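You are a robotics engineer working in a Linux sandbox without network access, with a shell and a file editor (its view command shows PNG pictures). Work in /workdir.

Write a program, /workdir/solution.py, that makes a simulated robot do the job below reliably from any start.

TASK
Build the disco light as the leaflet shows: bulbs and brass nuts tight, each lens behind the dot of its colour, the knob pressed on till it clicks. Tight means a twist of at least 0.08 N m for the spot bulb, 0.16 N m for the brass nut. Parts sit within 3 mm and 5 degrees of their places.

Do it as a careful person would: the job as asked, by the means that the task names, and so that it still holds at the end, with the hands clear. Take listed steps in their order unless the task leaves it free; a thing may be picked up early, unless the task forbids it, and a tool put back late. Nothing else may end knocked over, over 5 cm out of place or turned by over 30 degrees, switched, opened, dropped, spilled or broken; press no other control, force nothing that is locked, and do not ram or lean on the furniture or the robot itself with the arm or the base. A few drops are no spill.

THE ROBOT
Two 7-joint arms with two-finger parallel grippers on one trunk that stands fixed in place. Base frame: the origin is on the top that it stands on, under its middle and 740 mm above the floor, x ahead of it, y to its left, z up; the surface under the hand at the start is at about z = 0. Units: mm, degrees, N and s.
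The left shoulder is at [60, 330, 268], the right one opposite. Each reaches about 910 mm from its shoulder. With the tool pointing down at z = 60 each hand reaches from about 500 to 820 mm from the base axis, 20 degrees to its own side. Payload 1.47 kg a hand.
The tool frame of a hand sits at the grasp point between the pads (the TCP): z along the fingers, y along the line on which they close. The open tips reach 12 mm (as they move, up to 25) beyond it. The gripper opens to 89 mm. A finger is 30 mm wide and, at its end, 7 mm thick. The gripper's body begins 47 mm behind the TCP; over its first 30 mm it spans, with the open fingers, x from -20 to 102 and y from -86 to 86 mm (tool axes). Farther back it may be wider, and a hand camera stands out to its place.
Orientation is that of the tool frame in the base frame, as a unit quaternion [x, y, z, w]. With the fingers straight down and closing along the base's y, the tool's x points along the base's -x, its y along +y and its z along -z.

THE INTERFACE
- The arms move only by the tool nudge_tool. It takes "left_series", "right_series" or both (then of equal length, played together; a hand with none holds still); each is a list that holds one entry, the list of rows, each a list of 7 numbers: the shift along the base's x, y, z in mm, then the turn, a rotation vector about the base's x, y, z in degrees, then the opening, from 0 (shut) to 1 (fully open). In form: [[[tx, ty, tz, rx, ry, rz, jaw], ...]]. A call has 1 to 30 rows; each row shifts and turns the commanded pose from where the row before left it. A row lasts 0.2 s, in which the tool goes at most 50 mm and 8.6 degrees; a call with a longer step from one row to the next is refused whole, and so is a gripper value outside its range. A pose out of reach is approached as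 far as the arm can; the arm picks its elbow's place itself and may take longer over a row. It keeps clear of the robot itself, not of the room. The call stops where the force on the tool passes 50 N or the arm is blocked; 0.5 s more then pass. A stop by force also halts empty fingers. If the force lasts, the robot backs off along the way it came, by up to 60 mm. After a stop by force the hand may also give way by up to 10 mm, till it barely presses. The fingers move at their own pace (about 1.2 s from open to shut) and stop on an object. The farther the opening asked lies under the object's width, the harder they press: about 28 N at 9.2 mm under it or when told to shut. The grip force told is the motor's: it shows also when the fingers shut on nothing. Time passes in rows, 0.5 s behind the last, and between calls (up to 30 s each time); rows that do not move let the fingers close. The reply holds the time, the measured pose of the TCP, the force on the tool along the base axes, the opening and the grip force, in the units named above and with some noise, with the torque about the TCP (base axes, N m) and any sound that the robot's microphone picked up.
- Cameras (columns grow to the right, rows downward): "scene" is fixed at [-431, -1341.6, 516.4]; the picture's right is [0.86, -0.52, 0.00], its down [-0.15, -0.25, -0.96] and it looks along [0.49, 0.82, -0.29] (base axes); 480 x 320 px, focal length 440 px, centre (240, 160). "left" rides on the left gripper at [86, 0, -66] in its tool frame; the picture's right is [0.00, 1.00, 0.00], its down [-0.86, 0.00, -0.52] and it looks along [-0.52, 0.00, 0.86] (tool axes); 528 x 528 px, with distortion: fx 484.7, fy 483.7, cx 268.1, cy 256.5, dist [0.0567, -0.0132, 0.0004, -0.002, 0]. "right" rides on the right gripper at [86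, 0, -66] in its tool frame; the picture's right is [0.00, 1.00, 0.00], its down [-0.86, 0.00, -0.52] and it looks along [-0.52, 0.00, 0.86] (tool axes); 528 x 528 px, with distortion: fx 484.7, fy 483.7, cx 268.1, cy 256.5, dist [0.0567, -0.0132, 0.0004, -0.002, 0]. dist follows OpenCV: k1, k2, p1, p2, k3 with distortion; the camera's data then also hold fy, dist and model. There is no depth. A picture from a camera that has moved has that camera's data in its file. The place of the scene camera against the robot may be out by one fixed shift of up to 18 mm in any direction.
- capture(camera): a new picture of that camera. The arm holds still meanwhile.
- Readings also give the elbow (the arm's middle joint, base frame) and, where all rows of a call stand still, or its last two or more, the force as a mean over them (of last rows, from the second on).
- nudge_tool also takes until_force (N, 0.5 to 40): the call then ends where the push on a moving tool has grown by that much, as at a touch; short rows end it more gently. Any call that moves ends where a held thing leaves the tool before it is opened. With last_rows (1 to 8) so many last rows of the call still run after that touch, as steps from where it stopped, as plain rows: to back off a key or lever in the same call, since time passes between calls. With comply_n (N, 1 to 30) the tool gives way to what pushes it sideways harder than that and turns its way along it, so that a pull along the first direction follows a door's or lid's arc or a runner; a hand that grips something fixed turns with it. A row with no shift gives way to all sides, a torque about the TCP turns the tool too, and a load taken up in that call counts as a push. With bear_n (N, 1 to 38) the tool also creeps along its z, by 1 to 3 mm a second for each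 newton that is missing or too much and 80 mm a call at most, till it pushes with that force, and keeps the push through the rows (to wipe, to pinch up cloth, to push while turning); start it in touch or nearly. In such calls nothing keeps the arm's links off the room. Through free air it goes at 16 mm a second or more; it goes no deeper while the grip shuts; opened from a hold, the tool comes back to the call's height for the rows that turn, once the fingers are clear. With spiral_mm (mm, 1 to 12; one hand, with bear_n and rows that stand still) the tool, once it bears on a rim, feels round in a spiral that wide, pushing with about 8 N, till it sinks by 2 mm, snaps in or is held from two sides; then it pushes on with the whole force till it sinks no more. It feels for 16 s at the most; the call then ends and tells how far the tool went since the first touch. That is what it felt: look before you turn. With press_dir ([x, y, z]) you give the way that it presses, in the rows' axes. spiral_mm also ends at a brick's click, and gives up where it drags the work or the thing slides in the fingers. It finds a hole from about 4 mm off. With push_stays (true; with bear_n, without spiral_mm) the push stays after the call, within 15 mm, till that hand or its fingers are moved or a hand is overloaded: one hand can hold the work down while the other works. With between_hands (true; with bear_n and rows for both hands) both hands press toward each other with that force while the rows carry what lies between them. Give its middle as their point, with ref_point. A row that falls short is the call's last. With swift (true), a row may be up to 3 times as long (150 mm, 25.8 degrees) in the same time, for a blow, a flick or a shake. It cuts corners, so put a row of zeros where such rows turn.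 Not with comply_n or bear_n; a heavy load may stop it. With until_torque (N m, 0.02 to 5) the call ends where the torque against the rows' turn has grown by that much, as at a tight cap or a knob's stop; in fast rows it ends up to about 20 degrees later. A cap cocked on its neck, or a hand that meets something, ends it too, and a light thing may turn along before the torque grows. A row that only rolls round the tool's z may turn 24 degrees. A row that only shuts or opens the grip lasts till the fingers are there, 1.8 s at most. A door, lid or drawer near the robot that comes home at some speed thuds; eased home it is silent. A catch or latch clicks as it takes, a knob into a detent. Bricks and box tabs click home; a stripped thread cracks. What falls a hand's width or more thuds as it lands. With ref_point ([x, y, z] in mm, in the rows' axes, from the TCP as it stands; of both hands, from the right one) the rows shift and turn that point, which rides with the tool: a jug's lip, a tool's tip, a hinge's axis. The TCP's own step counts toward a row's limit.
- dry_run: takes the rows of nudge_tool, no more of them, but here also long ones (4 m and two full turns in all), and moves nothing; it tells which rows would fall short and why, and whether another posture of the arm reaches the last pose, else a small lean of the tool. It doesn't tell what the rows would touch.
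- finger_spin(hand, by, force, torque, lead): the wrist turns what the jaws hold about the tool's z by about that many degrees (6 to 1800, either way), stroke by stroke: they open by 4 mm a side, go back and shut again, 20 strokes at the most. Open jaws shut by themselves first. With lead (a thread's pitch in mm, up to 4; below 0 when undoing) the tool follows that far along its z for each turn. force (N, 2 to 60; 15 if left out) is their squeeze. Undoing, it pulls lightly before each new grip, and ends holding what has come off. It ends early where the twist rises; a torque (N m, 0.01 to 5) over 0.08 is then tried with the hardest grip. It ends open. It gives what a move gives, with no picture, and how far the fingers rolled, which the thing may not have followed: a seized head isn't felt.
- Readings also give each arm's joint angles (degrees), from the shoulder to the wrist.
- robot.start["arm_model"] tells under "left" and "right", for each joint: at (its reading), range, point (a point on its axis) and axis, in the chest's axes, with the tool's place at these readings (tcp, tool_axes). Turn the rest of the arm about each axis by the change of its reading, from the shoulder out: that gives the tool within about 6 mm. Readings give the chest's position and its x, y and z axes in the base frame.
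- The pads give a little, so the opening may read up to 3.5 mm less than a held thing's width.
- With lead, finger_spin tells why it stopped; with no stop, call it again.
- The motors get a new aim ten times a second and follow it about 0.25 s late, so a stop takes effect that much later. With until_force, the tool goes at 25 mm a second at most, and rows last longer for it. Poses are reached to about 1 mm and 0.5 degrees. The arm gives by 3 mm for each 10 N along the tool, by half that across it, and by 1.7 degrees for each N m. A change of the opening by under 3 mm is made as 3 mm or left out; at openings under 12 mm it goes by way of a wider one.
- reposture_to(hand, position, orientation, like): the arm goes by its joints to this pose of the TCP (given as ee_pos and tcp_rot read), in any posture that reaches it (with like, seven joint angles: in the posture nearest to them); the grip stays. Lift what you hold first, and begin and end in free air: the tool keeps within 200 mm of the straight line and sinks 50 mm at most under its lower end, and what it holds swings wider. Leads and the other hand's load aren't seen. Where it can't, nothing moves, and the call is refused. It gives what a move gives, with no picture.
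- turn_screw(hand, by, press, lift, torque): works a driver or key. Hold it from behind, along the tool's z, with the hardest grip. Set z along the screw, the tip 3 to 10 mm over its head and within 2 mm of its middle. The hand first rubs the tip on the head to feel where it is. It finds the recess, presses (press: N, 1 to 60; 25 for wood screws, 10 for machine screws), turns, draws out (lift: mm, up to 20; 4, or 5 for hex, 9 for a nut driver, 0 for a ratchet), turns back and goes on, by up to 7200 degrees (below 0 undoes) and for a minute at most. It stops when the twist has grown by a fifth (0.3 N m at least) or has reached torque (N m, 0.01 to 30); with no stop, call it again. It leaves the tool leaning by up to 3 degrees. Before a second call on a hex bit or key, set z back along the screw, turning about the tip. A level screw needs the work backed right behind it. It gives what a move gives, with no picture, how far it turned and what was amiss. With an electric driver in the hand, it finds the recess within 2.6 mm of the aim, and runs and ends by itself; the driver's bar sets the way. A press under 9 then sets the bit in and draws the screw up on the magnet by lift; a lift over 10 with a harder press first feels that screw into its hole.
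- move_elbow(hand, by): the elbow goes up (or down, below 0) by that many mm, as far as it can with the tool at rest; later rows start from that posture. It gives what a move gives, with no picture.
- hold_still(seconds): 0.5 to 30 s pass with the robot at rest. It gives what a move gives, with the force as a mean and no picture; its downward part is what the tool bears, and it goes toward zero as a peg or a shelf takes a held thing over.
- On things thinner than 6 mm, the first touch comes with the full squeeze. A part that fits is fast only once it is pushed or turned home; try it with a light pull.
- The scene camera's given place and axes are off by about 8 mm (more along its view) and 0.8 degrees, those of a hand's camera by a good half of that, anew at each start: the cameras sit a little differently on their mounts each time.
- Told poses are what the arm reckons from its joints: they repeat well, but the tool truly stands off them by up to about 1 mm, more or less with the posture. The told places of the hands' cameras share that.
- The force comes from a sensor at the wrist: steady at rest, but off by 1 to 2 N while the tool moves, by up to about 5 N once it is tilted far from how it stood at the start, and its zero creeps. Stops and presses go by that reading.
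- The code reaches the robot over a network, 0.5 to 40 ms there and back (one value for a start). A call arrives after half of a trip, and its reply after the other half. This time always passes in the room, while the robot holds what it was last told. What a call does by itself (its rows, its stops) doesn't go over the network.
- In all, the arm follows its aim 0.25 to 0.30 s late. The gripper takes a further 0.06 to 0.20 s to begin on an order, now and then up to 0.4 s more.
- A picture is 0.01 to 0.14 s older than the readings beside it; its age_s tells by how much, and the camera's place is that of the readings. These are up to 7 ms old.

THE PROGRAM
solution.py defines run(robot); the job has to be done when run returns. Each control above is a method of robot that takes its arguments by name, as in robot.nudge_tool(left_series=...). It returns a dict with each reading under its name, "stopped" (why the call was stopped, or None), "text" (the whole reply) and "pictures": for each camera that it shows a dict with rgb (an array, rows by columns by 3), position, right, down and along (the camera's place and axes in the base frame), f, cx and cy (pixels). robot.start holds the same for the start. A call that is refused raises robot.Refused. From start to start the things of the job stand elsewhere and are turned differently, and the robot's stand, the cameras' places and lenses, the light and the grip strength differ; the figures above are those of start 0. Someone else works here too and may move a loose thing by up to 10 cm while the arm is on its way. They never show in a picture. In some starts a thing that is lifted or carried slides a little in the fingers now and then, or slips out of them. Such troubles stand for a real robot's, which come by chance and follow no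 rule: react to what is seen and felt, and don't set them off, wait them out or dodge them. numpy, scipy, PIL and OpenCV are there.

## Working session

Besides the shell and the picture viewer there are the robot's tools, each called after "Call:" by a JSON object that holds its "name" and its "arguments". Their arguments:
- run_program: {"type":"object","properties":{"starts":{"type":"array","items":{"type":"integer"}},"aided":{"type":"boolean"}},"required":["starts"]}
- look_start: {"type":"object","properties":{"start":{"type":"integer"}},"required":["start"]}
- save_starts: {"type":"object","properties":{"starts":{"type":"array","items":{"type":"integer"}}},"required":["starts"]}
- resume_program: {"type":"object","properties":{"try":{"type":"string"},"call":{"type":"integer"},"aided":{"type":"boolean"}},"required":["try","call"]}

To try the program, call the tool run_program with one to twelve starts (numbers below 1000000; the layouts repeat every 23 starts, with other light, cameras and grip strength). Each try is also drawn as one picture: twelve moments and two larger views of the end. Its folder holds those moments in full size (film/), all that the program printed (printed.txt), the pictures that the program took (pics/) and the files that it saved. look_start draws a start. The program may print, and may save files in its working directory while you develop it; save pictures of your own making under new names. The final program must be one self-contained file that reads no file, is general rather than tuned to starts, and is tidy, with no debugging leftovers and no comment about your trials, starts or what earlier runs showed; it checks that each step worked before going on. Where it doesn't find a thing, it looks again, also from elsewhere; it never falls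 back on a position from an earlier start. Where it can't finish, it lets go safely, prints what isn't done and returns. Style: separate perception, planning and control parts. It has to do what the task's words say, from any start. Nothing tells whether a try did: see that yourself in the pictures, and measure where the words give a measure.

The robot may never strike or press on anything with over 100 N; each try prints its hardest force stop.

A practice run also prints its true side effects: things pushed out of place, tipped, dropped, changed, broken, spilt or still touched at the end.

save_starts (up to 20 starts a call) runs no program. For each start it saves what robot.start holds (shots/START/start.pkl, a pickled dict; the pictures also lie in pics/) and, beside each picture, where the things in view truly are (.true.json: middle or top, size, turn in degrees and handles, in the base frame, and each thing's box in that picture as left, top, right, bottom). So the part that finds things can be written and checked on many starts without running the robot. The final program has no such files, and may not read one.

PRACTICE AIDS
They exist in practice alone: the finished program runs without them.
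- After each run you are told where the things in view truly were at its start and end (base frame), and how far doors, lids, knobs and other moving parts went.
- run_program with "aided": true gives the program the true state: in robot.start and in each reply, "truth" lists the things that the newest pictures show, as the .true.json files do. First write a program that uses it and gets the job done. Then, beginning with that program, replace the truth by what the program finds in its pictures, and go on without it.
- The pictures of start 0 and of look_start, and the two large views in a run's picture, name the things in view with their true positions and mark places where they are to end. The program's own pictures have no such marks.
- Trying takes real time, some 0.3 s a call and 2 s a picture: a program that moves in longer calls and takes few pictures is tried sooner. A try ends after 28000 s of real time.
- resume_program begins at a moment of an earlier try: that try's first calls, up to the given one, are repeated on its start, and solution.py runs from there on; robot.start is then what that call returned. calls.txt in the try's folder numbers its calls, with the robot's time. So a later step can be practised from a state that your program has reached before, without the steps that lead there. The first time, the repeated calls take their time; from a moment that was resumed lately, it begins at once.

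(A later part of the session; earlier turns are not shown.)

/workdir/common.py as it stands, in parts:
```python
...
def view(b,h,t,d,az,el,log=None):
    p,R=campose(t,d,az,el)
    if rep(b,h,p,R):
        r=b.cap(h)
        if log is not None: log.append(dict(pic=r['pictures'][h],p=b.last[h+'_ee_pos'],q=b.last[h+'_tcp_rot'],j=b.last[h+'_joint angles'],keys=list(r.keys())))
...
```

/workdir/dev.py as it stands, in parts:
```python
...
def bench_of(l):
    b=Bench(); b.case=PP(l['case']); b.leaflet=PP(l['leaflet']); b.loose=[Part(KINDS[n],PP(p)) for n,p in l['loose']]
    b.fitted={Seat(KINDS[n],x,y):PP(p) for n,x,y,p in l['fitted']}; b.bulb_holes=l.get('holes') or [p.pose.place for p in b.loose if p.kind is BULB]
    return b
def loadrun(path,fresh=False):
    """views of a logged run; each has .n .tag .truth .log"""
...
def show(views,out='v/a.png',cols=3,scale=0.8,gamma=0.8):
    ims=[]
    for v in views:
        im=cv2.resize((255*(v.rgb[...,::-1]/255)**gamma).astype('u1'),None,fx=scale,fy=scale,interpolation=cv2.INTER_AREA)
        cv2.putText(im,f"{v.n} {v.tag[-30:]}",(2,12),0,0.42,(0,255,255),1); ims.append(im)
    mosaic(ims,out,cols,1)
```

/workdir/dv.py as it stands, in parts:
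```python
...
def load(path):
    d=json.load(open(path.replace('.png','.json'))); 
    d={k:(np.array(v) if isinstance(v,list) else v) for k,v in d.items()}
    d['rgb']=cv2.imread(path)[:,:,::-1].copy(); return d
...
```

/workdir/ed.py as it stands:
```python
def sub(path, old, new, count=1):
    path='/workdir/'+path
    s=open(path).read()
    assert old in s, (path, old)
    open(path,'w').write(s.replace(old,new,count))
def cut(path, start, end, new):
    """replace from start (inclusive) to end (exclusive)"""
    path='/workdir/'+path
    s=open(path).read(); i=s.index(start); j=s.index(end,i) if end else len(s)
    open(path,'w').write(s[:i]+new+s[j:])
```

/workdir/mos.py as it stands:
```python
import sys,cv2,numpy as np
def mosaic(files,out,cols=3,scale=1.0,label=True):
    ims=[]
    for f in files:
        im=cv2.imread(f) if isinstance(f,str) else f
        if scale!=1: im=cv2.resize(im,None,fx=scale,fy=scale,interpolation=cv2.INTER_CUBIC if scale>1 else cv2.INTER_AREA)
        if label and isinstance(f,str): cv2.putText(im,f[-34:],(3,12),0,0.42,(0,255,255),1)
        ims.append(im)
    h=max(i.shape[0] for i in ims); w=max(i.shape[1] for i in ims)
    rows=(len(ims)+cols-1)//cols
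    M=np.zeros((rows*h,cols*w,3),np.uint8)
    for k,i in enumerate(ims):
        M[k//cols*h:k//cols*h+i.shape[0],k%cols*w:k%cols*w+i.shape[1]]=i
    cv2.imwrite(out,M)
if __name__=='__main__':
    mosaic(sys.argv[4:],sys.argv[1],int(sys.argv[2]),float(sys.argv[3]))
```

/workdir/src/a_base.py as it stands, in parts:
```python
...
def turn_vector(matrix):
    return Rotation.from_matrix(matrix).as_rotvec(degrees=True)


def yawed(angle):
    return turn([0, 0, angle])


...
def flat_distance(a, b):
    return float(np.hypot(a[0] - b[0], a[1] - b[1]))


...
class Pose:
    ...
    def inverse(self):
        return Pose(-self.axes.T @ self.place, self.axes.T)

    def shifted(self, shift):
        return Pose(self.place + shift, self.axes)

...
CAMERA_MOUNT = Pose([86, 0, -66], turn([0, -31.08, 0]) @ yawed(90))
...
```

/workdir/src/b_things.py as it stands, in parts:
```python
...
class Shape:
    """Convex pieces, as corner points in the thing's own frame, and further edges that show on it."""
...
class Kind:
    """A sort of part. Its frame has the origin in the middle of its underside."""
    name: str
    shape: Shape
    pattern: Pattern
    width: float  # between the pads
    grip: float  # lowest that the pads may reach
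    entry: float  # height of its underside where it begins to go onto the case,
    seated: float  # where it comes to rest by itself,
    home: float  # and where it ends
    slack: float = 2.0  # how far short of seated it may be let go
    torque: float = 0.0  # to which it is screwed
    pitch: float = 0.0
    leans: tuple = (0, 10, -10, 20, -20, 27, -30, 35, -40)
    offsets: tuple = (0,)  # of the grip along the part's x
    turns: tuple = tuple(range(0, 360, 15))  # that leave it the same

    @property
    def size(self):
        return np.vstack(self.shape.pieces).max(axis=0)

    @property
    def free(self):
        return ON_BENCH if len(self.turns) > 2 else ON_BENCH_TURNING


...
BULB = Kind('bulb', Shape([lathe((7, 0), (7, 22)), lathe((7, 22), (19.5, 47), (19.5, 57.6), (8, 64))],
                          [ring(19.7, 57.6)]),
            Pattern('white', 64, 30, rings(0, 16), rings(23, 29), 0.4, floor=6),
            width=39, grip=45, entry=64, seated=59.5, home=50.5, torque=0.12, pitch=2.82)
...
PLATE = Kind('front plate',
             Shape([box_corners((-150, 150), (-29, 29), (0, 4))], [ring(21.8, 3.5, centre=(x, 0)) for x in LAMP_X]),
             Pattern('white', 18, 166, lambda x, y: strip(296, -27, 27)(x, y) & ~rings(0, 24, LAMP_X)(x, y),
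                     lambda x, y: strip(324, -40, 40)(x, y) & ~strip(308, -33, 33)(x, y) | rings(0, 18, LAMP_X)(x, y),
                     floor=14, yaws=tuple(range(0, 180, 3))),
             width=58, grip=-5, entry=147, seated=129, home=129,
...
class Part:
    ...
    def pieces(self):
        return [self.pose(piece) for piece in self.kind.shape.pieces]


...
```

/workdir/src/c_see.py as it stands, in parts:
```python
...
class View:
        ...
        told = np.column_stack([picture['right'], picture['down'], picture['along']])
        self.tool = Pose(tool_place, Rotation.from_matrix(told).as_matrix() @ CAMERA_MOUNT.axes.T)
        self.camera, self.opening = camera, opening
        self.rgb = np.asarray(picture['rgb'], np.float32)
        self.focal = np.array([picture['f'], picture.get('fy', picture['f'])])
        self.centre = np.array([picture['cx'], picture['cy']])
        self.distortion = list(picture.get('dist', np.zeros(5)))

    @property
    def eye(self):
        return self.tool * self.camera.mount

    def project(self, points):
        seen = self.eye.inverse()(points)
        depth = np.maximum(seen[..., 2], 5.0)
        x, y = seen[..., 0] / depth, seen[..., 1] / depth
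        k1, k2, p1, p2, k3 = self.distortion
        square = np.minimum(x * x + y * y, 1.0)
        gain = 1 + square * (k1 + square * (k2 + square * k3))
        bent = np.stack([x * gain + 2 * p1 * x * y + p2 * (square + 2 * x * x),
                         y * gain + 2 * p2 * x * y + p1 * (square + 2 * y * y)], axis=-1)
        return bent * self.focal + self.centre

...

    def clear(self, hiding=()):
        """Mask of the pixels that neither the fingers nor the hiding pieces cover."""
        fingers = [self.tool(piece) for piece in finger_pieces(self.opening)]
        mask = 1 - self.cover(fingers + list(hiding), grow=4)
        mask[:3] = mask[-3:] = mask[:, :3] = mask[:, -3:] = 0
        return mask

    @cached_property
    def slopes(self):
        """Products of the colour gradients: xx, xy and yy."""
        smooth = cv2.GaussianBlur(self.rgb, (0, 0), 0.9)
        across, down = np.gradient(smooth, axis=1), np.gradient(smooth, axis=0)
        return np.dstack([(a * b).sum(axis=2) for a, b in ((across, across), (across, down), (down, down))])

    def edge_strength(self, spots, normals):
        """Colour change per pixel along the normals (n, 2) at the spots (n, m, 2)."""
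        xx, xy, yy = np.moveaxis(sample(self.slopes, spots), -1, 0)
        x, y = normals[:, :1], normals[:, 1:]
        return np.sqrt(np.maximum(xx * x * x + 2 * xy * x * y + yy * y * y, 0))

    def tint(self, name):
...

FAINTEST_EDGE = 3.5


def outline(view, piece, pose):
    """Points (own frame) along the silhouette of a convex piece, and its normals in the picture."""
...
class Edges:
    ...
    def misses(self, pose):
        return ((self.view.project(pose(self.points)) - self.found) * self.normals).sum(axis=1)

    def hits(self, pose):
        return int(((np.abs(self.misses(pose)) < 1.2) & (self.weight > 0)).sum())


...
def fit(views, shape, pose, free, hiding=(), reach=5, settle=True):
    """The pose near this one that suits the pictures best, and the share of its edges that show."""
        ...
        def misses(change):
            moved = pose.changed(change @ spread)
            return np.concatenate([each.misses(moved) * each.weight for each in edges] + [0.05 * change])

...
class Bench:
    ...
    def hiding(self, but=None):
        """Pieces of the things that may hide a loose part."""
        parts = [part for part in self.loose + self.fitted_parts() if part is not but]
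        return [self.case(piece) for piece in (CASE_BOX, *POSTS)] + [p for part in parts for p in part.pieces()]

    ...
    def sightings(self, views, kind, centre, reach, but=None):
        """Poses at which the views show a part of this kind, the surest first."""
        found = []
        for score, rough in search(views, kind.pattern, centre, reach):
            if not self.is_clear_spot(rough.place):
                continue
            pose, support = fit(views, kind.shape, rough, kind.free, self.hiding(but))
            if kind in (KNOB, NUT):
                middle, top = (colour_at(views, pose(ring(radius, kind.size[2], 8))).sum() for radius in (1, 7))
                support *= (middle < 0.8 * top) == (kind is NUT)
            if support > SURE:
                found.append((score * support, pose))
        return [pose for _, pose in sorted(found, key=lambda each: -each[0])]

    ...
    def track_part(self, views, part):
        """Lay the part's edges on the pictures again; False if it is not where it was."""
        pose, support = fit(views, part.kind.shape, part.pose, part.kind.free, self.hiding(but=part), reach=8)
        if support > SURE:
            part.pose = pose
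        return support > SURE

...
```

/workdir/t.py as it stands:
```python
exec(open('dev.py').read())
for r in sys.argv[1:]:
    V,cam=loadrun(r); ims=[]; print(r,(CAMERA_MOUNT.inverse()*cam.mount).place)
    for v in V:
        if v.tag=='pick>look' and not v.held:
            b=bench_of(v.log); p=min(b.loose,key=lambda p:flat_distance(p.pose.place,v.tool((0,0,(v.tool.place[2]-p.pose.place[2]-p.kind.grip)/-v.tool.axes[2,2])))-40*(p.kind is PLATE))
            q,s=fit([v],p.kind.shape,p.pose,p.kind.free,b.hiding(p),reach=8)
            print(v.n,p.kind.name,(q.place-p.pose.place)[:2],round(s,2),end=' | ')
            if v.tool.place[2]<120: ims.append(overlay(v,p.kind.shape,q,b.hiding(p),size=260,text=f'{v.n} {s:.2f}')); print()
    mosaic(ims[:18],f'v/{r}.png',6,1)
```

```bash
cd /workdir && python3 -c "
import pickle; print([l['tag'] for l in pickle.load(open('runs/020_start7/log.pkl','rb'))][16:28])"; sed -i "s/v.tag=='pick>look'/v.tag=='pick'/" t.py; python3 t.py 020_start7 020_start1
```

```text
['get_to_know_the_bench>look_from', 'get_to_know_the_bench>look_from', 'pick', 'pick', 'pick', '', 'put_on', 'put_on', 'let_go', '', 'pick', 'pick']
020_start7 [ 3.69 -2.23 -4.15]
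49 knob [ 0.07 -0.05] 0.93 | 51 knob [-0.08 -0.09] 0.76 | 
80 bulb [-0.08 -0.55] 0.82 | 82 bulb [-0.43  0.21] 0.49 | 
96 bulb [-0.12 -0.18] 0.81 | 98 bulb [-0.27 -0.6 ] 0.53 | 
112 bulb [ 0.36 -0.21] 0.84 | 114 bulb [-0.77 -0.26] 0.53 | 
128 bulb [ 0.18 -0.37] 0.81 | 130 bulb [-0.36 -0.2 ] 0.57 | 
161 bulb [-0.   -0.66] 0.79 | 163 bulb [ 0.56 -0.38] 0.59 | 
193 bulb [ 0.18 -0.42] 0.81 | 195 bulb [-0.35 -0.42] 0.71 | 
223 barrel [-0.16  0.5 ] 0.86 | 225 barrel [-0.27 -0.13] 0.82 | 
246 barrel [-0.06  0.24] 0.88 | 248 barrel [0.26 0.45] 0.76 | 
269 barrel [-0.05 -0.02] 0.9 | 271 barrel [-0.03 -0.24] 0.69 | 
294 blue lens [-0.46  0.58] 0.79 | 296 blue lens [ 0.32 -0.43] 0.75 | 
317 green lens [-0.29  0.51] 0.8 | 319 green lens [-0.09 -0.49] 0.76 | 
340 red lens [-0.24 -0.12] 0.85 | 342 red lens [-0.41  0.51] 0.81 | 
365 front plate [-0.39 -0.19] 1.0 | 367 front plate [-0.31 -0.2 ] 0.93 | 
389 nut [0.2  0.19] 0.82 | 391 nut [ 0.35 -0.19] 0.73 | 
421 nut [-0.12 -0.3 ] 0.82 | 423 nut [0.23 0.02] 0.84 | 
020_start1 [-0.56 -3.64 -0.06]
49 knob [0.31 0.27] 0.94 | 51 knob [ 0.09 -0.3 ] 0.72 | 
79 bulb [0.42 0.02] 0.9 | 81 bulb [0.22 0.21] 0.79 | 
103 bulb [ 0.31 -0.12] 0.81 | 105 bulb [ 0.08 -0.14] 0.7 | 
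127 bulb [0.26 0.19] 0.82 | 129 bulb [-0.15 -0.07] 0.77 | 
150 barrel [ 0.21 -0.11] 0.86 | 152 barrel [-0.22  0.14] 0.72 | 
173 barrel [ 0.1  -0.45] 0.95 | 175 barrel [-0.22  0.55] 0.64 | 
199 barrel [0.35 0.11] 0.9 | 201 barrel [-0.12  0.05] 0.71 | 
226 blue lens [0.3  0.37] 0.84 | 228 blue lens [-0.2  -0.21] 0.81 | 
249 green lens [-0.22  0.62] 0.82 | 251 green lens [ 0.05 -0.23] 0.81 | 
273 red lens [0.12 0.58] 0.87 | 275 red lens [-0.08 -0.35] 0.86 | 
296 front plate [0.32 0.3 ] 1.0 | 298 front plate [-0.34 -0.22] 0.82 | 
319 nut [-0.    0.22] 0.77 | 321 nut [ 0.  -0.4] 0.79 | 
353 nut [ 0.13 -0.42] 0.85 | 355 nut [ 0.31 -0.3 ] 0.61 | 
```

View /workdir/v/020_start7.png

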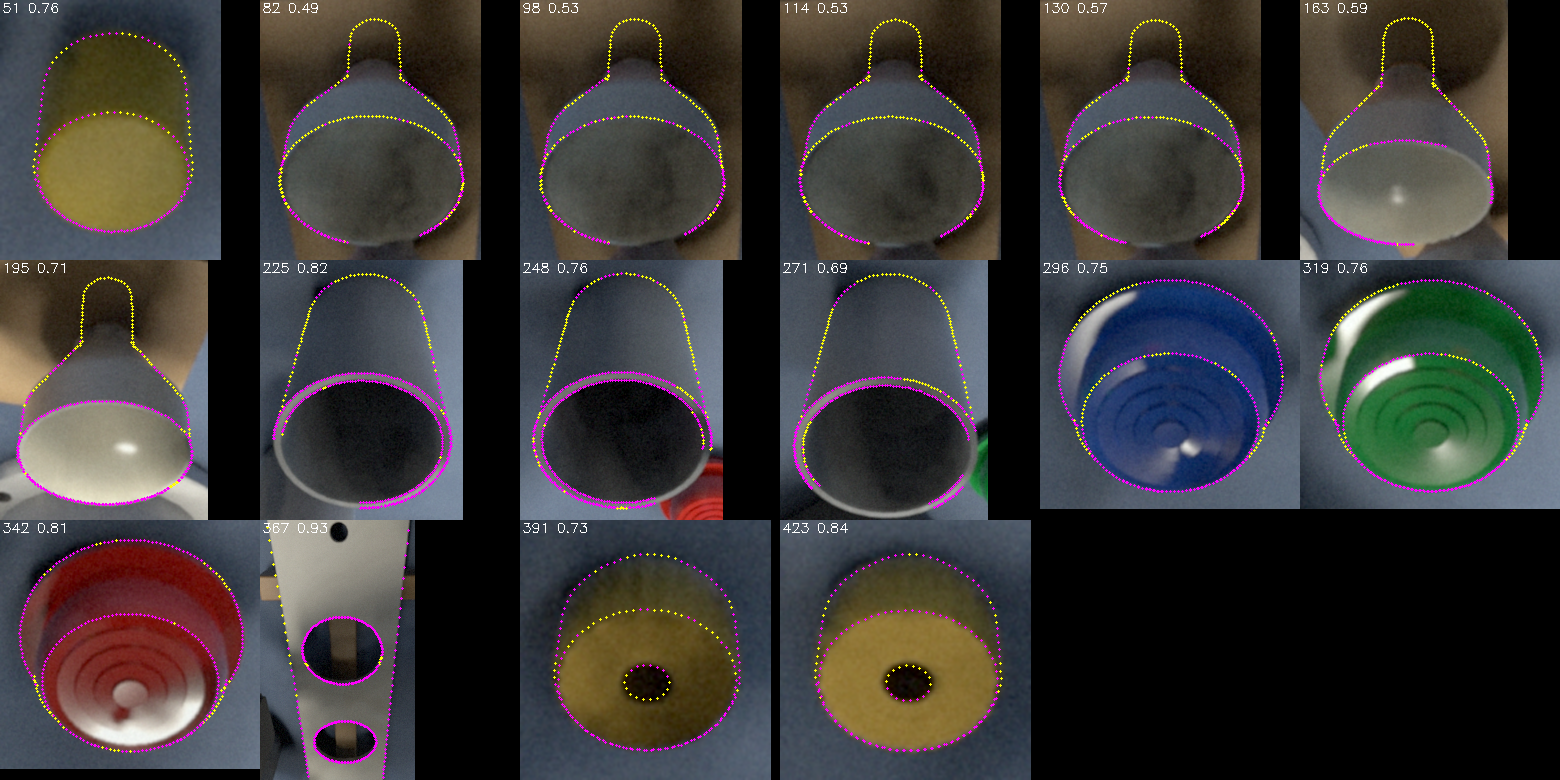

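```bash
cd /workdir && cat > t2.py <<'EOF'
exec(open('dev.py').read())
for r in sys.argv[1:]:
    V,cam=loadrun(r)
    print(r,[round(float(np.median(np.sqrt(v.slopes[...,0]))),2) for v in V[::6]])
    ims=[]
    for v in V:
        if v.held:
            pose=v.tool*v.held.pose
            q,s=fit([v],v.held.kind.shape,pose,(0,1,2,4),reach=6); d=pose.inverse()*q
            print(v.n,v.held.kind.name,d.place,round(turn_vector(d.axes)[1],1),round(s,2),end=' | ' if v.tag!='put_on' or v.tool.place[2]>v.held.kind.entry+110 else '\n')
            if v.tag=='put_on' and v.tool.place[2]<v.held.kind.entry+110: ims.append(v)
    print()
show([ims[i] for i in (0,1,4,7,10,11)],scale=0.95)
EOF
python3 t2.py 020_start1 020_start7
```

```text
020_start1 [0.66, 0.77, 0.7, 0.72, 0.68, 0.96, 0.69, 0.7, 0.59, 0.84, 0.79, 0.66, 0.62, 0.73, 0.74, 0.56, 0.69, 0.96, 0.74, 0.54, 1.01]
54 knob [-2.29  0.21  0.99] 3.2 0.71 | 57 knob [-2.27  0.17  0.94] 3.5 0.78 | 60 knob [-1.97  0.2   0.85] 2.2 0.71 | 62 knob [-1.97  0.18  0.88] 2.0 0.72
84 bulb [-2.05  0.3   0.95] 0.8 0.61 | 87 bulb [-1.86  0.13  0.84] 0.7 0.67 | 90 bulb [-1.67  0.2   0.76] 0.6 0.71 | 92 bulb [ 0.1   0.14 -0.17] -0.1 0.68
108 bulb [-2.38  0.26  0.86] 0.8 0.62 | 111 bulb [-2.48  0.22  0.83] 0.9 0.72 | 115 bulb [-2.35  0.24  0.77] 0.8 0.73 | 117 bulb [-0.49  0.25  0.03] -0.1 0.73
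132 bulb [-1.33  0.24  0.63] 0.4 0.72 | 135 bulb [-1.89  0.2   0.78] 0.7 0.71 | 138 bulb [-0.56  0.22  0.21] 0.1 0.74 | 140 bulb [-2.7   0.21  1.18] 1.0 0.71
155 barrel [ 0.33  0.27 -1.17] 0.1 0.56 | 158 barrel [-0.1   0.04  0.19] -0.4 0.67 | 160 barrel [-0.21  0.1   0.24] -0.0 0.67 | 162 barrel [-0.25  0.12  0.27] -0.0 0.59
178 barrel [-0.7   0.21  0.62] -0.7 0.56 | 181 barrel [-0.73  0.1   0.3 ] -0.2 0.71 | 185 barrel [-0.37  0.27 -0.5 ] -0.2 0.66 | 187 barrel [-0.71  0.2   0.56] -0.7 0.69
204 barrel [ 1.03  0.3  -2.3 ] 0.9 0.55 | 207 barrel [0.08 0.11 0.44] -0.1 0.68 | 212 barrel [0.25 0.23 0.37] -0.2 0.6 | 214 barrel [0.1  0.18 0.45] -0.2 0.66
231 blue lens [0.16 0.19 0.27] 0.1 0.87 | 234 blue lens [-0.29  0.15  0.48] 0.4 0.92 | 237 blue lens [-0.35  0.18  0.56] 0.5 0.95 | 239 blue lens [-0.63  0.19  0.73] 0.7 0.91
254 green lens [-0.59  0.23  0.27] 0.8 0.91 | 257 green lens [-0.73  0.23  0.33] 0.9 0.9 | 260 green lens [-0.71  0.21  0.37] 0.8 0.92 | 262 green lens [-1.03  0.18  0.6 ] 1.0 0.89
278 red lens [-0.54  0.22  0.14] 0.6 0.96 | 281 red lens [-0.55  0.22  0.12] 0.6 0.93 | 284 red lens [-0.61  0.19  0.17] 0.8 0.95 | 286 red lens [-0.82  0.2   0.29] 0.9 0.96
301 front plate [-0.3   0.16  0.06] -0.1 0.69 | 304 front plate [-0.32  0.08  0.01] -0.3 0.65 | 306 front plate [-0.39  0.06  0.14] -0.5 0.73
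308 front plate [-0.54  0.1   0.25] -0.3 0.77
324 nut [ 1.2   0.2  -0.96] -0.9 0.63 | 327 nut [ 1.54  0.38 -1.14] -0.5 0.55 | 331 nut [ 1.67  0.23 -1.46] 0.2 0.7 | 333 nut [ 0.46  0.23 -0.55] 0.5 0.66
358 nut [ 5.74  0.21 -1.13] -0.1 0.77 | 361 nut [ 5.96  0.24 -1.09] -0.4 0.88 | 364 nut [ 4.87  0.3  -0.86] -0.5 0.84 | 366 nut [ 5.35  0.11 -0.95] -0.5 0.84

020_start7 [0.96, 1.07, 1.11, 1.0, 0.97, 1.07, 1.18, 1.05, 1.04, 1.19, 1.06, 0.99, 1.22, 1.2, 0.99, 0.92, 1.13, 1.08, 0.88, 0.96, 1.3, 1.15, 0.94, 1.11]
54 knob [-1.14 -0.31  0.71] -0.3 0.75 | 57 knob [-1.15 -0.25  0.69] 0.4 0.81 | 59 knob [-1.46 -0.25  0.79] 2.4 0.82 | 61 knob [-1.62 -0.25  0.76] 3.0 0.82
133 bulb [ 0.76 -0.26  0.17] -0.3 0.56 | 136 bulb [-0.11 -0.17  0.52] 0.0 0.64 | 140 bulb [ 1.3  -0.29  0.22] -0.7 0.76 | 142 bulb [ 2.   -0.5  -0.11] -0.9 0.66
166 bulb [-0.01  0.52  0.14] 0.2 0.43 | 169 bulb [ 2.   -0.21 -0.65] -0.6 0.47 | 173 bulb [ 1.24 -0.24 -0.06] -0.8 0.55 | 175 bulb [ 1.31 -0.25 -0.33] -0.5 0.58
198 bulb [ 0.06 -0.48  0.27] 0.1 0.47 | 201 bulb [ 1.3  -0.31 -0.53] 0.1 0.6 | 203 bulb [ 0.13 -0.29  0.61] -0.4 0.55 | 205 bulb [-0.63 -0.39  0.9 ] -0.2 0.5
228 barrel [-0.02 -0.34  0.18] -0.5 0.52 | 231 barrel [-0.18 -0.35  0.32] -0.5 0.66 | 233 barrel [-0.02 -0.25  0.28] -0.6 0.68 | 235 barrel [-0.22 -0.2   0.35] -0.5 0.62
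251 barrel [ 0.48 -0.26  0.38] -0.6 0.49 | 254 barrel [ 0.66 -0.15  0.19] -0.6 0.72 | 256 barrel [ 0.64 -0.19  0.33] -0.6 0.66 | 258 barrel [ 0.56 -0.23  0.41] -0.6 0.68
274 barrel [-0.01 -0.35  0.23] -0.5 0.56 | 277 barrel [-0.2  -0.26  0.37] -0.1 0.68 | 279 barrel [-0.05 -0.13  0.29] -0.1 0.69 | 281 barrel [-0.23 -0.17  0.36] -0.1 0.62
299 blue lens [ 0.32 -0.34  0.02] 0.7 0.87 | 302 blue lens [ 0.16 -0.32  0.15] 0.7 0.94 | 304 blue lens [ 0.15 -0.35  0.23] 0.8 0.92 | 306 blue lens [-0.52 -0.29  0.7 ] 1.2 0.93
322 green lens [ 0.4  -0.35  0.11] 0.3 0.86 | 325 green lens [-0.16 -0.35  0.47] 0.6 0.88 | 328 green lens [-0.09 -0.35  0.44] 0.7 0.92 | 330 green lens [-0.67 -0.39  0.92] 1.0 0.84
345 red lens [-0.41 -0.26 -0.24] 0.4 0.91 | 348 red lens [-0.38 -0.23 -0.3 ] 0.4 0.87 | 351 red lens [-0.53 -0.35 -0.12] 0.5 0.91 | 353 red lens [-1.1  -0.33  0.19] 1.0 0.86
370 front plate [ 0.17 -0.35  0.17] -0.3 0.82 | 373 front plate [ 0.16 -0.38  0.05] -0.3 0.72 | 377 front plate [-0.22 -0.16  0.22] 0.1 0.89
379 front plate [-0.22 -0.15  0.26] 0.1 0.89
394 nut [ 0.78 -0.28 -0.59] 1.2 0.69 | 397 nut [ 1.58 -0.22 -1.2 ] 0.2 0.71 | 400 nut [ 0.86 -0.23 -0.54] 0.6 0.73 | 402 nut [ 0.73 -0.18 -0.46] 0.9 0.76
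426 nut [ 2.33 -0.24 -1.69] -0.9 0.66 | 429 nut [ 1.31 -0.24 -1.14] 0.2 0.69 | 432 nut [ 0.59 -0.12 -0.5 ] 0.6 0.73 | 434 nut [ 0.67 -0.25 -0.56] 0.6 0.74
```

View /workdir/v/a.png

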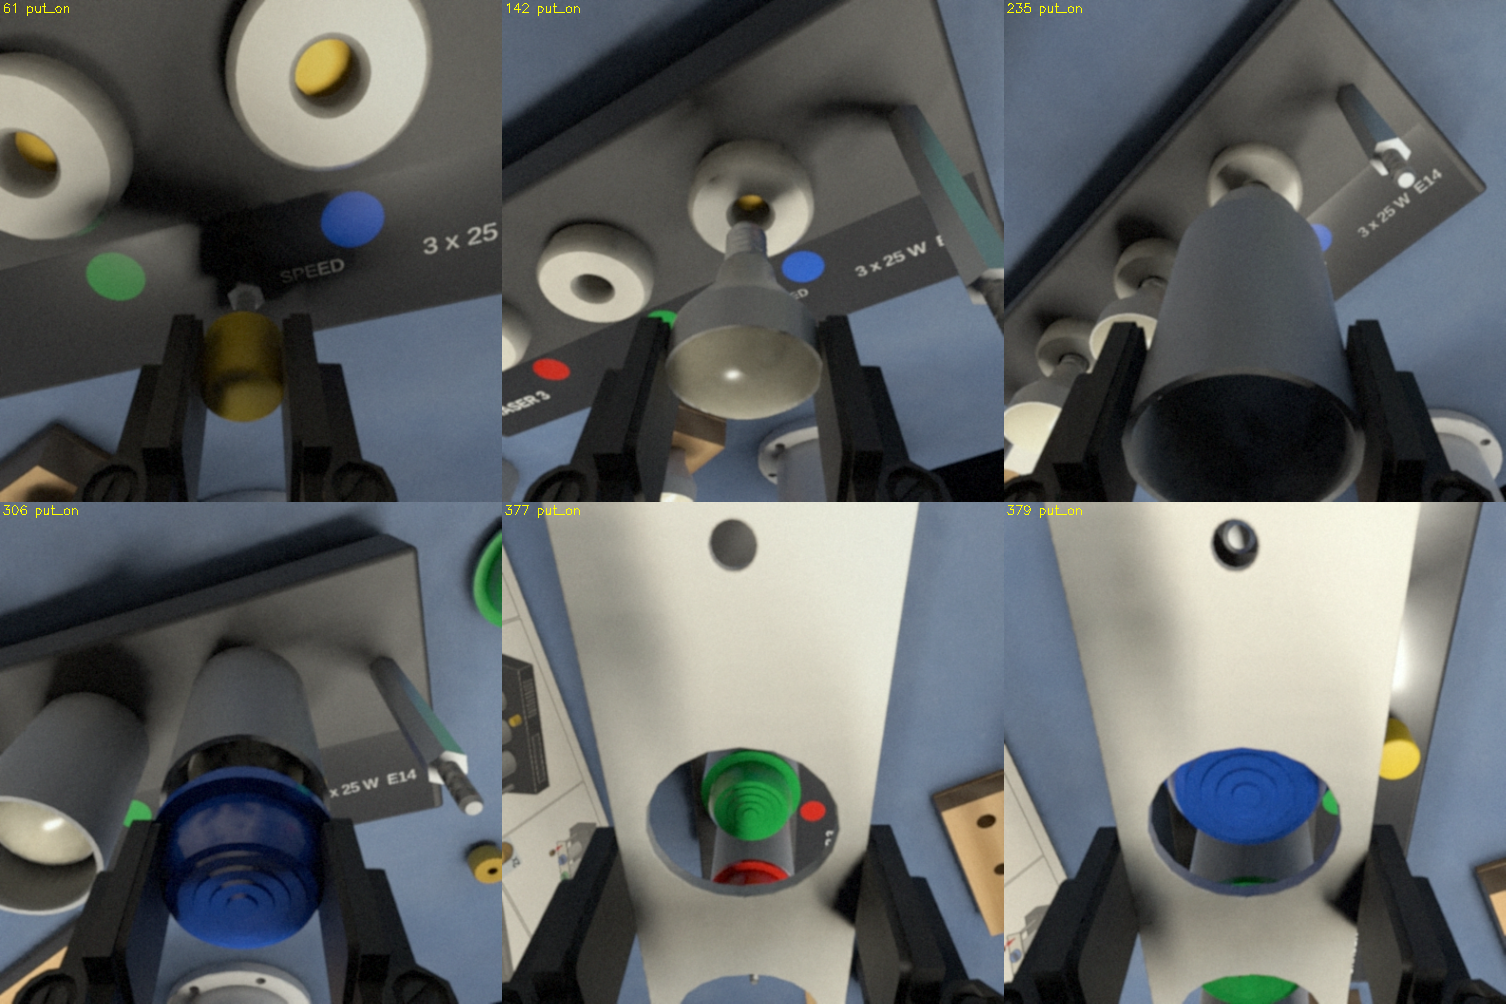

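```bash
cd /workdir && python3 - <<'EOF'
from ed import *
sub('src/b_things.py',"    torque: float = 0.0  # to","    torque: float = 0.0  # to")
sub('src/b_things.py',"""    @property
    def free(self):""","""    @property
    def standing(self):
        \"\"\"What shows of it where it waits: a bulb's cap is sunk in its block.\"\"\"
        return Shape(self.shape.pieces[self is BULB:], self.shape.marks)

    @property
    def free(self):""")
sub('src/c_see.py',"fit(views, kind.shape, rough,","fit(views, kind.standing, rough,")
sub('src/c_see.py',"fit(views, part.kind.shape, part.pose,","fit(views, part.kind.standing, part.pose,")
sub('src/c_see.py',"""        return int(((np.abs(self.misses(pose)) < 1.2) & (self.weight > 0)).sum())""",
"""        pixels_per_mm = self.view.focal[0] / np.linalg.norm(pose(self.points) - self.view.eye.place, axis=1)
        return int(((np.abs(self.misses(pose)) < np.maximum(1.2, 0.5 * pixels_per_mm)) & (self.weight > 0)).sum())""")
sub('src/c_see.py',"FAINTEST_EDGE = 3.5\n\n\n","\n")
sub('src/c_see.py',"""    def edge_strength(self""","""    @cached_property
    def faintest_edge(self):
        \"\"\"The least change of colour per pixel that stands out from the picture's grain.\"\"\"
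        return max(2.0, 2.8 * float(np.sqrt(np.median(self.slopes[::3, ::3, 0]))))

    def edge_strength(self""")
s=open('src/c_see.py').read().replace('FAINTEST_EDGE','self.view.faintest_edge'); open('src/c_see.py','w').write(s)
EOF
cat > t.py <<'EOF'
exec(open('dev.py').read())
rng=np.random.default_rng(0)
for r in sys.argv[1:]:
    V,cam=loadrun(r); ims=[]; print(r,(CAMERA_MOUNT.inverse()*cam.mount).place)
    for v in V:
        if v.tag=='pick' and not v.held:
            b=bench_of(v.log); p=min(b.loose,key=lambda p:flat_distance(p.pose.place,v.tool((0,0,(v.tool.place[2]-p.pose.place[2]-p.kind.grip)/-v.tool.axes[2,2])))-40*(p.kind is PLATE))
            q,s=fit([v],p.kind.standing,p.pose,p.kind.free,b.hiding(p),reach=8)
            W=[]
            for d in (4,4,8,8,15,15,30,30,50,50):
                w,sw=fit([v],p.kind.standing,p.pose.shifted(yawed(rng.uniform(0,360))@(d,0,0)),p.kind.free,b.hiding(p),reach=8)
                if flat_distance(w.place,q.place)>1.5: W.append(sw)
            print(v.n,p.kind.name,round(s,2),'wrong',np.sort(W)[-2:],end=' | ')
            if v.tool.place[2]<120: print()
EOF
python3 t.py 020_start7 020_start1
```

```text
020_start7 [ 3.69 -2.23 -4.15]
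49 knob 0.92 wrong [0.18 0.38] | 51 knob 0.88 wrong [0.24 0.46] | 
80 bulb 0.87 wrong [0.26 0.36] | 82 bulb 0.76 wrong [0.36 0.4 ] | 
96 bulb 0.87 wrong [0.31 0.33] | 98 bulb 0.77 wrong [0.3  0.38] | 
112 bulb 0.87 wrong [0.27 0.33] | 114 bulb 0.82 wrong [0.32 0.33] | 
128 bulb 0.86 wrong [0.22 0.26] | 130 bulb 0.78 wrong [0.25 0.36] | 
161 bulb 0.89 wrong [0.29 0.3 ] | 163 bulb 0.78 wrong [0.27 0.27] | 
193 bulb 0.9 wrong [0.32 0.34] | 195 bulb 0.87 wrong [0.34 0.38] | 
223 barrel 0.87 wrong [0.38 0.42] | 225 barrel 0.88 wrong [0.3  0.41] | 
246 barrel 0.89 wrong [0.38 0.43] | 248 barrel 0.87 wrong [0.3  0.43] | 
269 barrel 0.92 wrong [0.39 0.42] | 271 barrel 0.83 wrong [0.34 0.37] | 
294 blue lens 0.79 wrong [0.4  0.41] | 296 blue lens 0.88 wrong [0.31 0.33] | 
317 green lens 0.8 wrong [0.33 0.36] | 319 green lens 0.85 wrong [0.32 0.38] | 
340 red lens 0.85 wrong [0.27 0.47] | 342 red lens 0.86 wrong [0.32 0.45] | 
365 front plate 1.0 wrong [0.38 0.38] | 367 front plate 0.97 wrong [0.18 0.22] | 
389 nut 0.82 wrong [0.34 0.35] | 391 nut 0.88 wrong [0.33 0.33] | 
421 nut 0.82 wrong [0.24 0.25] | 423 nut 0.92 wrong [0.3  0.31] | 
020_start1 [-0.56 -3.64 -0.06]
49 knob 0.94 wrong [0.14 0.41] | 51 knob 0.88 wrong [0.3  0.34] | 
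79 bulb 0.94 wrong [0.38 0.38] | 81 bulb 0.89 wrong [0.43 0.46] | 
103 bulb 0.87 wrong [0.4  0.41] | 105 bulb 0.83 wrong [0.22 0.33] | 
127 bulb 0.88 wrong [0.38 0.42] | 129 bulb 0.88 wrong [0.27 0.45] | 
150 barrel 0.89 wrong [0.39 0.46] | 152 barrel 0.92 wrong [0.22 0.39] | 
173 barrel 0.97 wrong [0.43 0.44] | 175 barrel 0.95 wrong [0.28 0.38] | 
199 barrel 0.92 wrong [0.35 0.42] | 201 barrel 0.91 wrong [0.32 0.34] | 
226 blue lens 0.87 wrong [0.33 0.45] | 228 blue lens 0.89 wrong [0.44 0.53] | 
249 green lens 0.82 wrong [0.28 0.36] | 251 green lens 0.88 wrong [0.31 0.41] | 
273 red lens 0.88 wrong [0.3  0.41] | 275 red lens 0.92 wrong [0.29 0.37] | 
296 front plate 1.0 wrong [0.18 0.21] | 298 front plate 0.96 wrong [0.36 0.44] | 
319 nut 0.77 wrong [0.31 0.38] | 321 nut 0.91 wrong [0.3  0.31] | 
353 nut 0.85 wrong [0.31 0.33] | 355 nut 0.81 wrong [0.48 0.48] | 
```

```bash
cd /workdir; wc -l src/*.py dev_log.py; cat src/a_base.py src/b_things.py
```

```text
  132 src/a_base.py
  146 src/b_things.py
  378 src/c_see.py
  346 src/d_kin.py
   96 src/e_control.py
  201 src/f_job.py
   53 dev_log.py
 1352 total
"""Builds the disco light of the leaflet: knob, bulbs, barrels, lenses, front plate, nuts.

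Units are mm, degrees, N and s, in the robot's base frame. The file has five parts:
shapes (what the things and the robot look like), perception (where the things are),
planning (how a hand gets there), control (moving the arms) and the job itself.
"""
import itertools
from dataclasses import dataclass, field
from functools import cached_property, lru_cache
from typing import Callable

import cv2
import numpy as np
from scipy.optimize import least_squares
from scipy.spatial import ConvexHull
from scipy.spatial.transform import Rotation

# ======================================================================================
# Shapes
# ======================================================================================

UP = np.array([0.0, 0.0, 1.0])
TOOL_DOWN = np.diag([-1.0, 1.0, -1.0])


def turn(vector):
    """Rotation matrix of a rotation vector in degrees."""
    return cv2.Rodrigues(np.radians(np.asarray(vector, float)))[0]


def turn_vector(matrix):
    return Rotation.from_matrix(matrix).as_rotvec(degrees=True)


def yawed(angle):
    return turn([0, 0, angle])


def wrapped(angle, period=360.0):
    return (angle + period / 2) % period - period / 2


def bearing(vector):
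    return float(np.degrees(np.arctan2(vector[1], vector[0])))


def flat_distance(a, b):
    return float(np.hypot(a[0] - b[0], a[1] - b[1]))


def ring(radius, height, count=48, centre=(0.0, 0.0)):
    angle = np.linspace(0, 2 * np.pi, count, endpoint=False)
    return np.column_stack([centre[0] + radius * np.cos(angle), centre[1] + radius * np.sin(angle),
                            np.full(count, float(height))])


class Pose:
    """A place and a turn; pose(points) carries points from its own frame to the outer one."""

    def __init__(self, place, axes=None):
        self.place = np.array(place, float)
        self.axes = np.eye(3) if axes is None else np.array(axes, float)

    def __call__(self, points):
        return np.asarray(points, float) @ self.axes.T + self.place

    def __mul__(self, inner):
        return Pose(self(inner.place), self.axes @ inner.axes)

    def inverse(self):
        return Pose(-self.axes.T @ self.place, self.axes.T)

    def shifted(self, shift):
        return Pose(self.place + shift, self.axes)

    def raised(self, height):
        return self.shifted(UP * height)

    def changed(self, change):
        """Shifted by change[:3] and turned by change[3:6], both in its own axes."""
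        return self * Pose(change[:3], turn(change[3:6]))

    @property
    def yaw(self):
        return bearing(self.axes[:, 0])

    @property
    def tilt(self):
        return float(np.degrees(np.arccos(np.clip(self.axes[2, 2], -1, 1))))


def between(start, end, share):
    return Pose(start.place + share * (end.place - start.place),
                turn(share * turn_vector(end.axes @ start.axes.T)) @ start.axes)


def tool_axes(heading, lean=0.0):
    """Fingers down, the camera looking along heading; lean tips the fingers along heading."""
    return yawed(heading) @ turn([0, -lean, 0]) @ TOOL_DOWN


# ---- The robot ----

COLUMN, LEFT_COLUMN = np.array([60.0, -330.0, 0.0]), np.array([60.0, 330.0, 0.0])  # where the arms stand
FULL_OPENING = 89.0
CAMERA_MOUNT = Pose([86, 0, -66], turn([0, -31.08, 0]) @ yawed(90))


def tip_depth(opening):
    """How far the finger tips reach beyond the TCP; they swing on 55 mm links."""
    return float(np.sqrt(55.0 ** 2 - (opening / 2 - 9) ** 2) - 30)


def box_corners(xs, ys, zs):
    return np.array(list(itertools.product(xs, ys, zs)), float)


def finger_pieces(opening):
    """Convex pieces of both fingers, as corner points in the tool frame."""
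    y, z = opening / 2, tip_depth(opening)
    pieces = [box_corners((-16, 16), (y, y + 7), (z - 42, z)),
              box_corners((-11, 11), (y + 7, y + 13), (z - 42, z - 11)),
              np.array([(x, y + out, z - back) for x in (-13, 13)
                        for out, back in ((-2, 42), (16, 42), (42, 66), (42, 80), (-2, 66))])]
    return pieces + [piece * (1, -1, 1) for piece in pieces]


BODY_PIECES = [
    np.vstack([box_corners((-24, 24), (-52, 52), (-46,)), box_corners((-38, 38), (-48, 48), (-152,))]),
    box_corners((-58, -30), (-18, 18), (-118, -82)),
    np.array([(x, y, z) for y in (-21, 21) for x, z in ((98, -62), (112, -82), (45, -122), (34, -100))]),
    np.vstack([ring(40, -152, 12), ring(40, -280, 12)])]


# ---- The things of the job ----

@dataclass(eq=False)
class Shape:
    """Convex pieces, as corner points in the thing's own frame, and further edges that show on it."""
    pieces: list
    marks: list = field(default_factory=list)


def lathe(*profile, centre=(0.0, 0.0)):
    """Convex piece turned from (radius, height) pairs."""
    return np.vstack([ring(radius, height, centre=centre) for radius, height in profile])


@dataclass(eq=False)
class Pattern:
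    """How a thing looks from above: a tint that fills `inside` and is missing `around`."""
    tint: str
    height: float
    size: float
    inside: Callable
    around: Callable
    least: float = 0.3
    floor: float = 0.0
    yaws: tuple = (0,)


def rings(inner, outer, centres=(0,)):
    return lambda x, y: np.any([(np.hypot(x - c, y) >= inner) & (np.hypot(x - c, y) <= outer)
                                for c in centres], axis=0)


def strip(length, near, far):
    return lambda x, y: (np.abs(x) <= length / 2) & (y >= near) & (y <= far)


# The case's frame: origin on the bench under its middle, x along its length, y toward the sockets.
LAMP_X, LAMP_Y, DOT_Y, POST_X, SHAFT = (-75, 0, 75), 20, -24, (-135, 135), (37.5, -42)
CASE_TOP = 50
LENS_COLOURS = ('red', 'green', 'blue')

CASE_BOX = box_corners((-155, 155), (-65, 65), (0, CASE_TOP))
DOTS = [ring(9.1, CASE_TOP, centre=(x, DOT_Y)) for x in LAMP_X]
SOCKETS = [ring(radius, 64, centre=(x, LAMP_Y)) for x in LAMP_X for radius in (21, 8.7)]
POSTS = [lathe((5.5, CASE_TOP), (5.5, 129), (3, 147), centre=(x, LAMP_Y)) for x in POST_X]
STUDS = [ring(2, 146.7, centre=(x, LAMP_Y)) for x in POST_X]
BARE_CASE = Shape([], DOTS + SOCKETS)
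DOTS_PATTERN = Pattern('vivid', CASE_TOP, 92, rings(0, 7, LAMP_X), rings(12, 17, LAMP_X), 0.3,
                       yaws=tuple(range(0, 180, 4)))
SOCKETS_PATTERN = Pattern('white', 62, 108, rings(12, 21, LAMP_X), rings(26, 32, LAMP_X), 0.3,
                          yaws=tuple(range(0, 180, 4)))
LEAFLET_PATTERN = Pattern('paper', 0, 250, strip(420, 2, 70),
                          lambda x, y: strip(480, -25, 25)(x, y) & ~strip(424, -2, 25)(x, y), 0.3,
                          yaws=tuple(range(0, 360, 3)))


@dataclass(eq=False)
class Kind:
    """A sort of part. Its frame has the origin in the middle of its underside."""
    name: str
    shape: Shape
    pattern: Pattern
    width: float  # between the pads
    grip: float  # lowest that the pads may reach
    entry: float  # height of its underside where it begins to go onto the case,
    seated: float  # where it comes to rest by itself,
    home: float  # and where it ends
    slack: float = 2.0  # how far short of seated it may be let go
    torque: float = 0.0  # to which it is screwed
    pitch: float = 0.0
    leans: tuple = (0, 10, -10, 20, -20, 27, -30, 35, -40)
    offsets: tuple = (0,)  # of the grip along the part's x
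    turns: tuple = tuple(range(0, 360, 15))  # that leave it the same

    @property
    def size(self):
        return np.vstack(self.shape.pieces).max(axis=0)

    @property
    def standing(self):
        """What shows of it where it waits: a bulb's cap is sunk in its block."""
        return Shape(self.shape.pieces[self is BULB:], self.shape.marks)

    @property
    def free(self):
        return ON_BENCH if len(self.turns) > 2 else ON_BENCH_TURNING


ON_BENCH, ON_BENCH_TURNING = (0, 1), (0, 1, 5)

KNOB = Kind('knob', Shape([lathe((10.5, 0), (10.5, 17.5), (9.5, 19))], [ring(10, 18.3)]),
            Pattern('yellow', 12, 24, rings(0, 9), rings(17, 22), 0.45),
            width=21, grip=4, entry=64.5, seated=53.5, home=52, slack=5)
BULB = Kind('bulb', Shape([lathe((7, 0), (7, 22)), lathe((7, 22), (19.5, 47), (19.5, 57.6), (8, 64))],
                          [ring(19.7, 57.6)]),
            Pattern('white', 64, 30, rings(0, 16), rings(23, 29), 0.4, floor=6),
            width=39, grip=45, entry=64, seated=59.5, home=50.5, torque=0.12, pitch=2.82)
BARREL = Kind('barrel', Shape([lathe((26, 0), (26, 76))], [ring(23.7, 76), ring(26.2, 76)]),
              Pattern('bright', 76, 28, rings(23.5, 26.5), rings(17, 22), 0.15),
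              width=52, grip=48, entry=114.5, seated=50, home=50)
LENS_SHAPE = Shape([lathe((22, 0), (26, 7), (26, 10)), lathe((21, 10), (21, 22), (18.8, 25.3), (8, 28.5))],
                   [ring(18.8, 25.3)])
LENSES = {colour: Kind(f'{colour} lens', LENS_SHAPE, Pattern(colour, 14, 40, rings(0, 23), rings(32, 38), 0.35),
                       width=42, grip=12, entry=126, seated=118.5, home=118.5)
          for colour in LENS_COLOURS}
PLATE = Kind('front plate',
             Shape([box_corners((-150, 150), (-29, 29), (0, 4))], [ring(21.8, 3.5, centre=(x, 0)) for x in LAMP_X]),
             Pattern('white', 18, 166, lambda x, y: strip(296, -27, 27)(x, y) & ~rings(0, 24, LAMP_X)(x, y),
                     lambda x, y: strip(324, -40, 40)(x, y) & ~strip(308, -33, 33)(x, y) | rings(0, 18, LAMP_X)(x, y),
                     floor=14, yaws=tuple(range(0, 180, 3))),
             width=58, grip=-5, entry=147, seated=129, home=129,
             leans=(0, 15, -15), offsets=(0, 20, -20, 37, -37, 55, -55), turns=(0, 180))
NUT = Kind('nut', Shape([lathe((9, 0), (11.7, 5), (11.7, 15), (11.2, 16))], [ring(11.2, 16), ring(2.8, 16)]),
           Pattern('yellow', 10, 24, rings(0, 10), rings(17, 22), 0.45),
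           width=23.5, grip=4, entry=147, seated=140, home=133, slack=3, torque=0.24, pitch=1.0)


@dataclass(eq=False)
class Part:
    kind: Kind
    pose: Pose

    def pieces(self):
        return [self.pose(piece) for piece in self.kind.shape.pieces]


@dataclass(eq=False)
class Seat:
    """Where a part belongs, in the case's frame."""
    kind: Kind
    x: float
    y: float

    def pose(self, height):
        return Pose((self.x, self.y, height))


def seats_in_order(dot_colours):
    """The leaflet's steps; dot_colours are those of the dots at LAMP_X."""
    lamps = list(zip(LAMP_X, dot_colours))[::-1]
    return ([Seat(KNOB, *SHAFT)]
            + [Seat(kind, x, LAMP_Y) for kind in (BULB, BARREL) for x, _ in lamps]
            + [Seat(LENSES[colour], x, LAMP_Y) for x, colour in lamps]
            + [Seat(PLATE, 0, LAMP_Y)] + [Seat(NUT, x, LAMP_Y) for x in POST_X])
```

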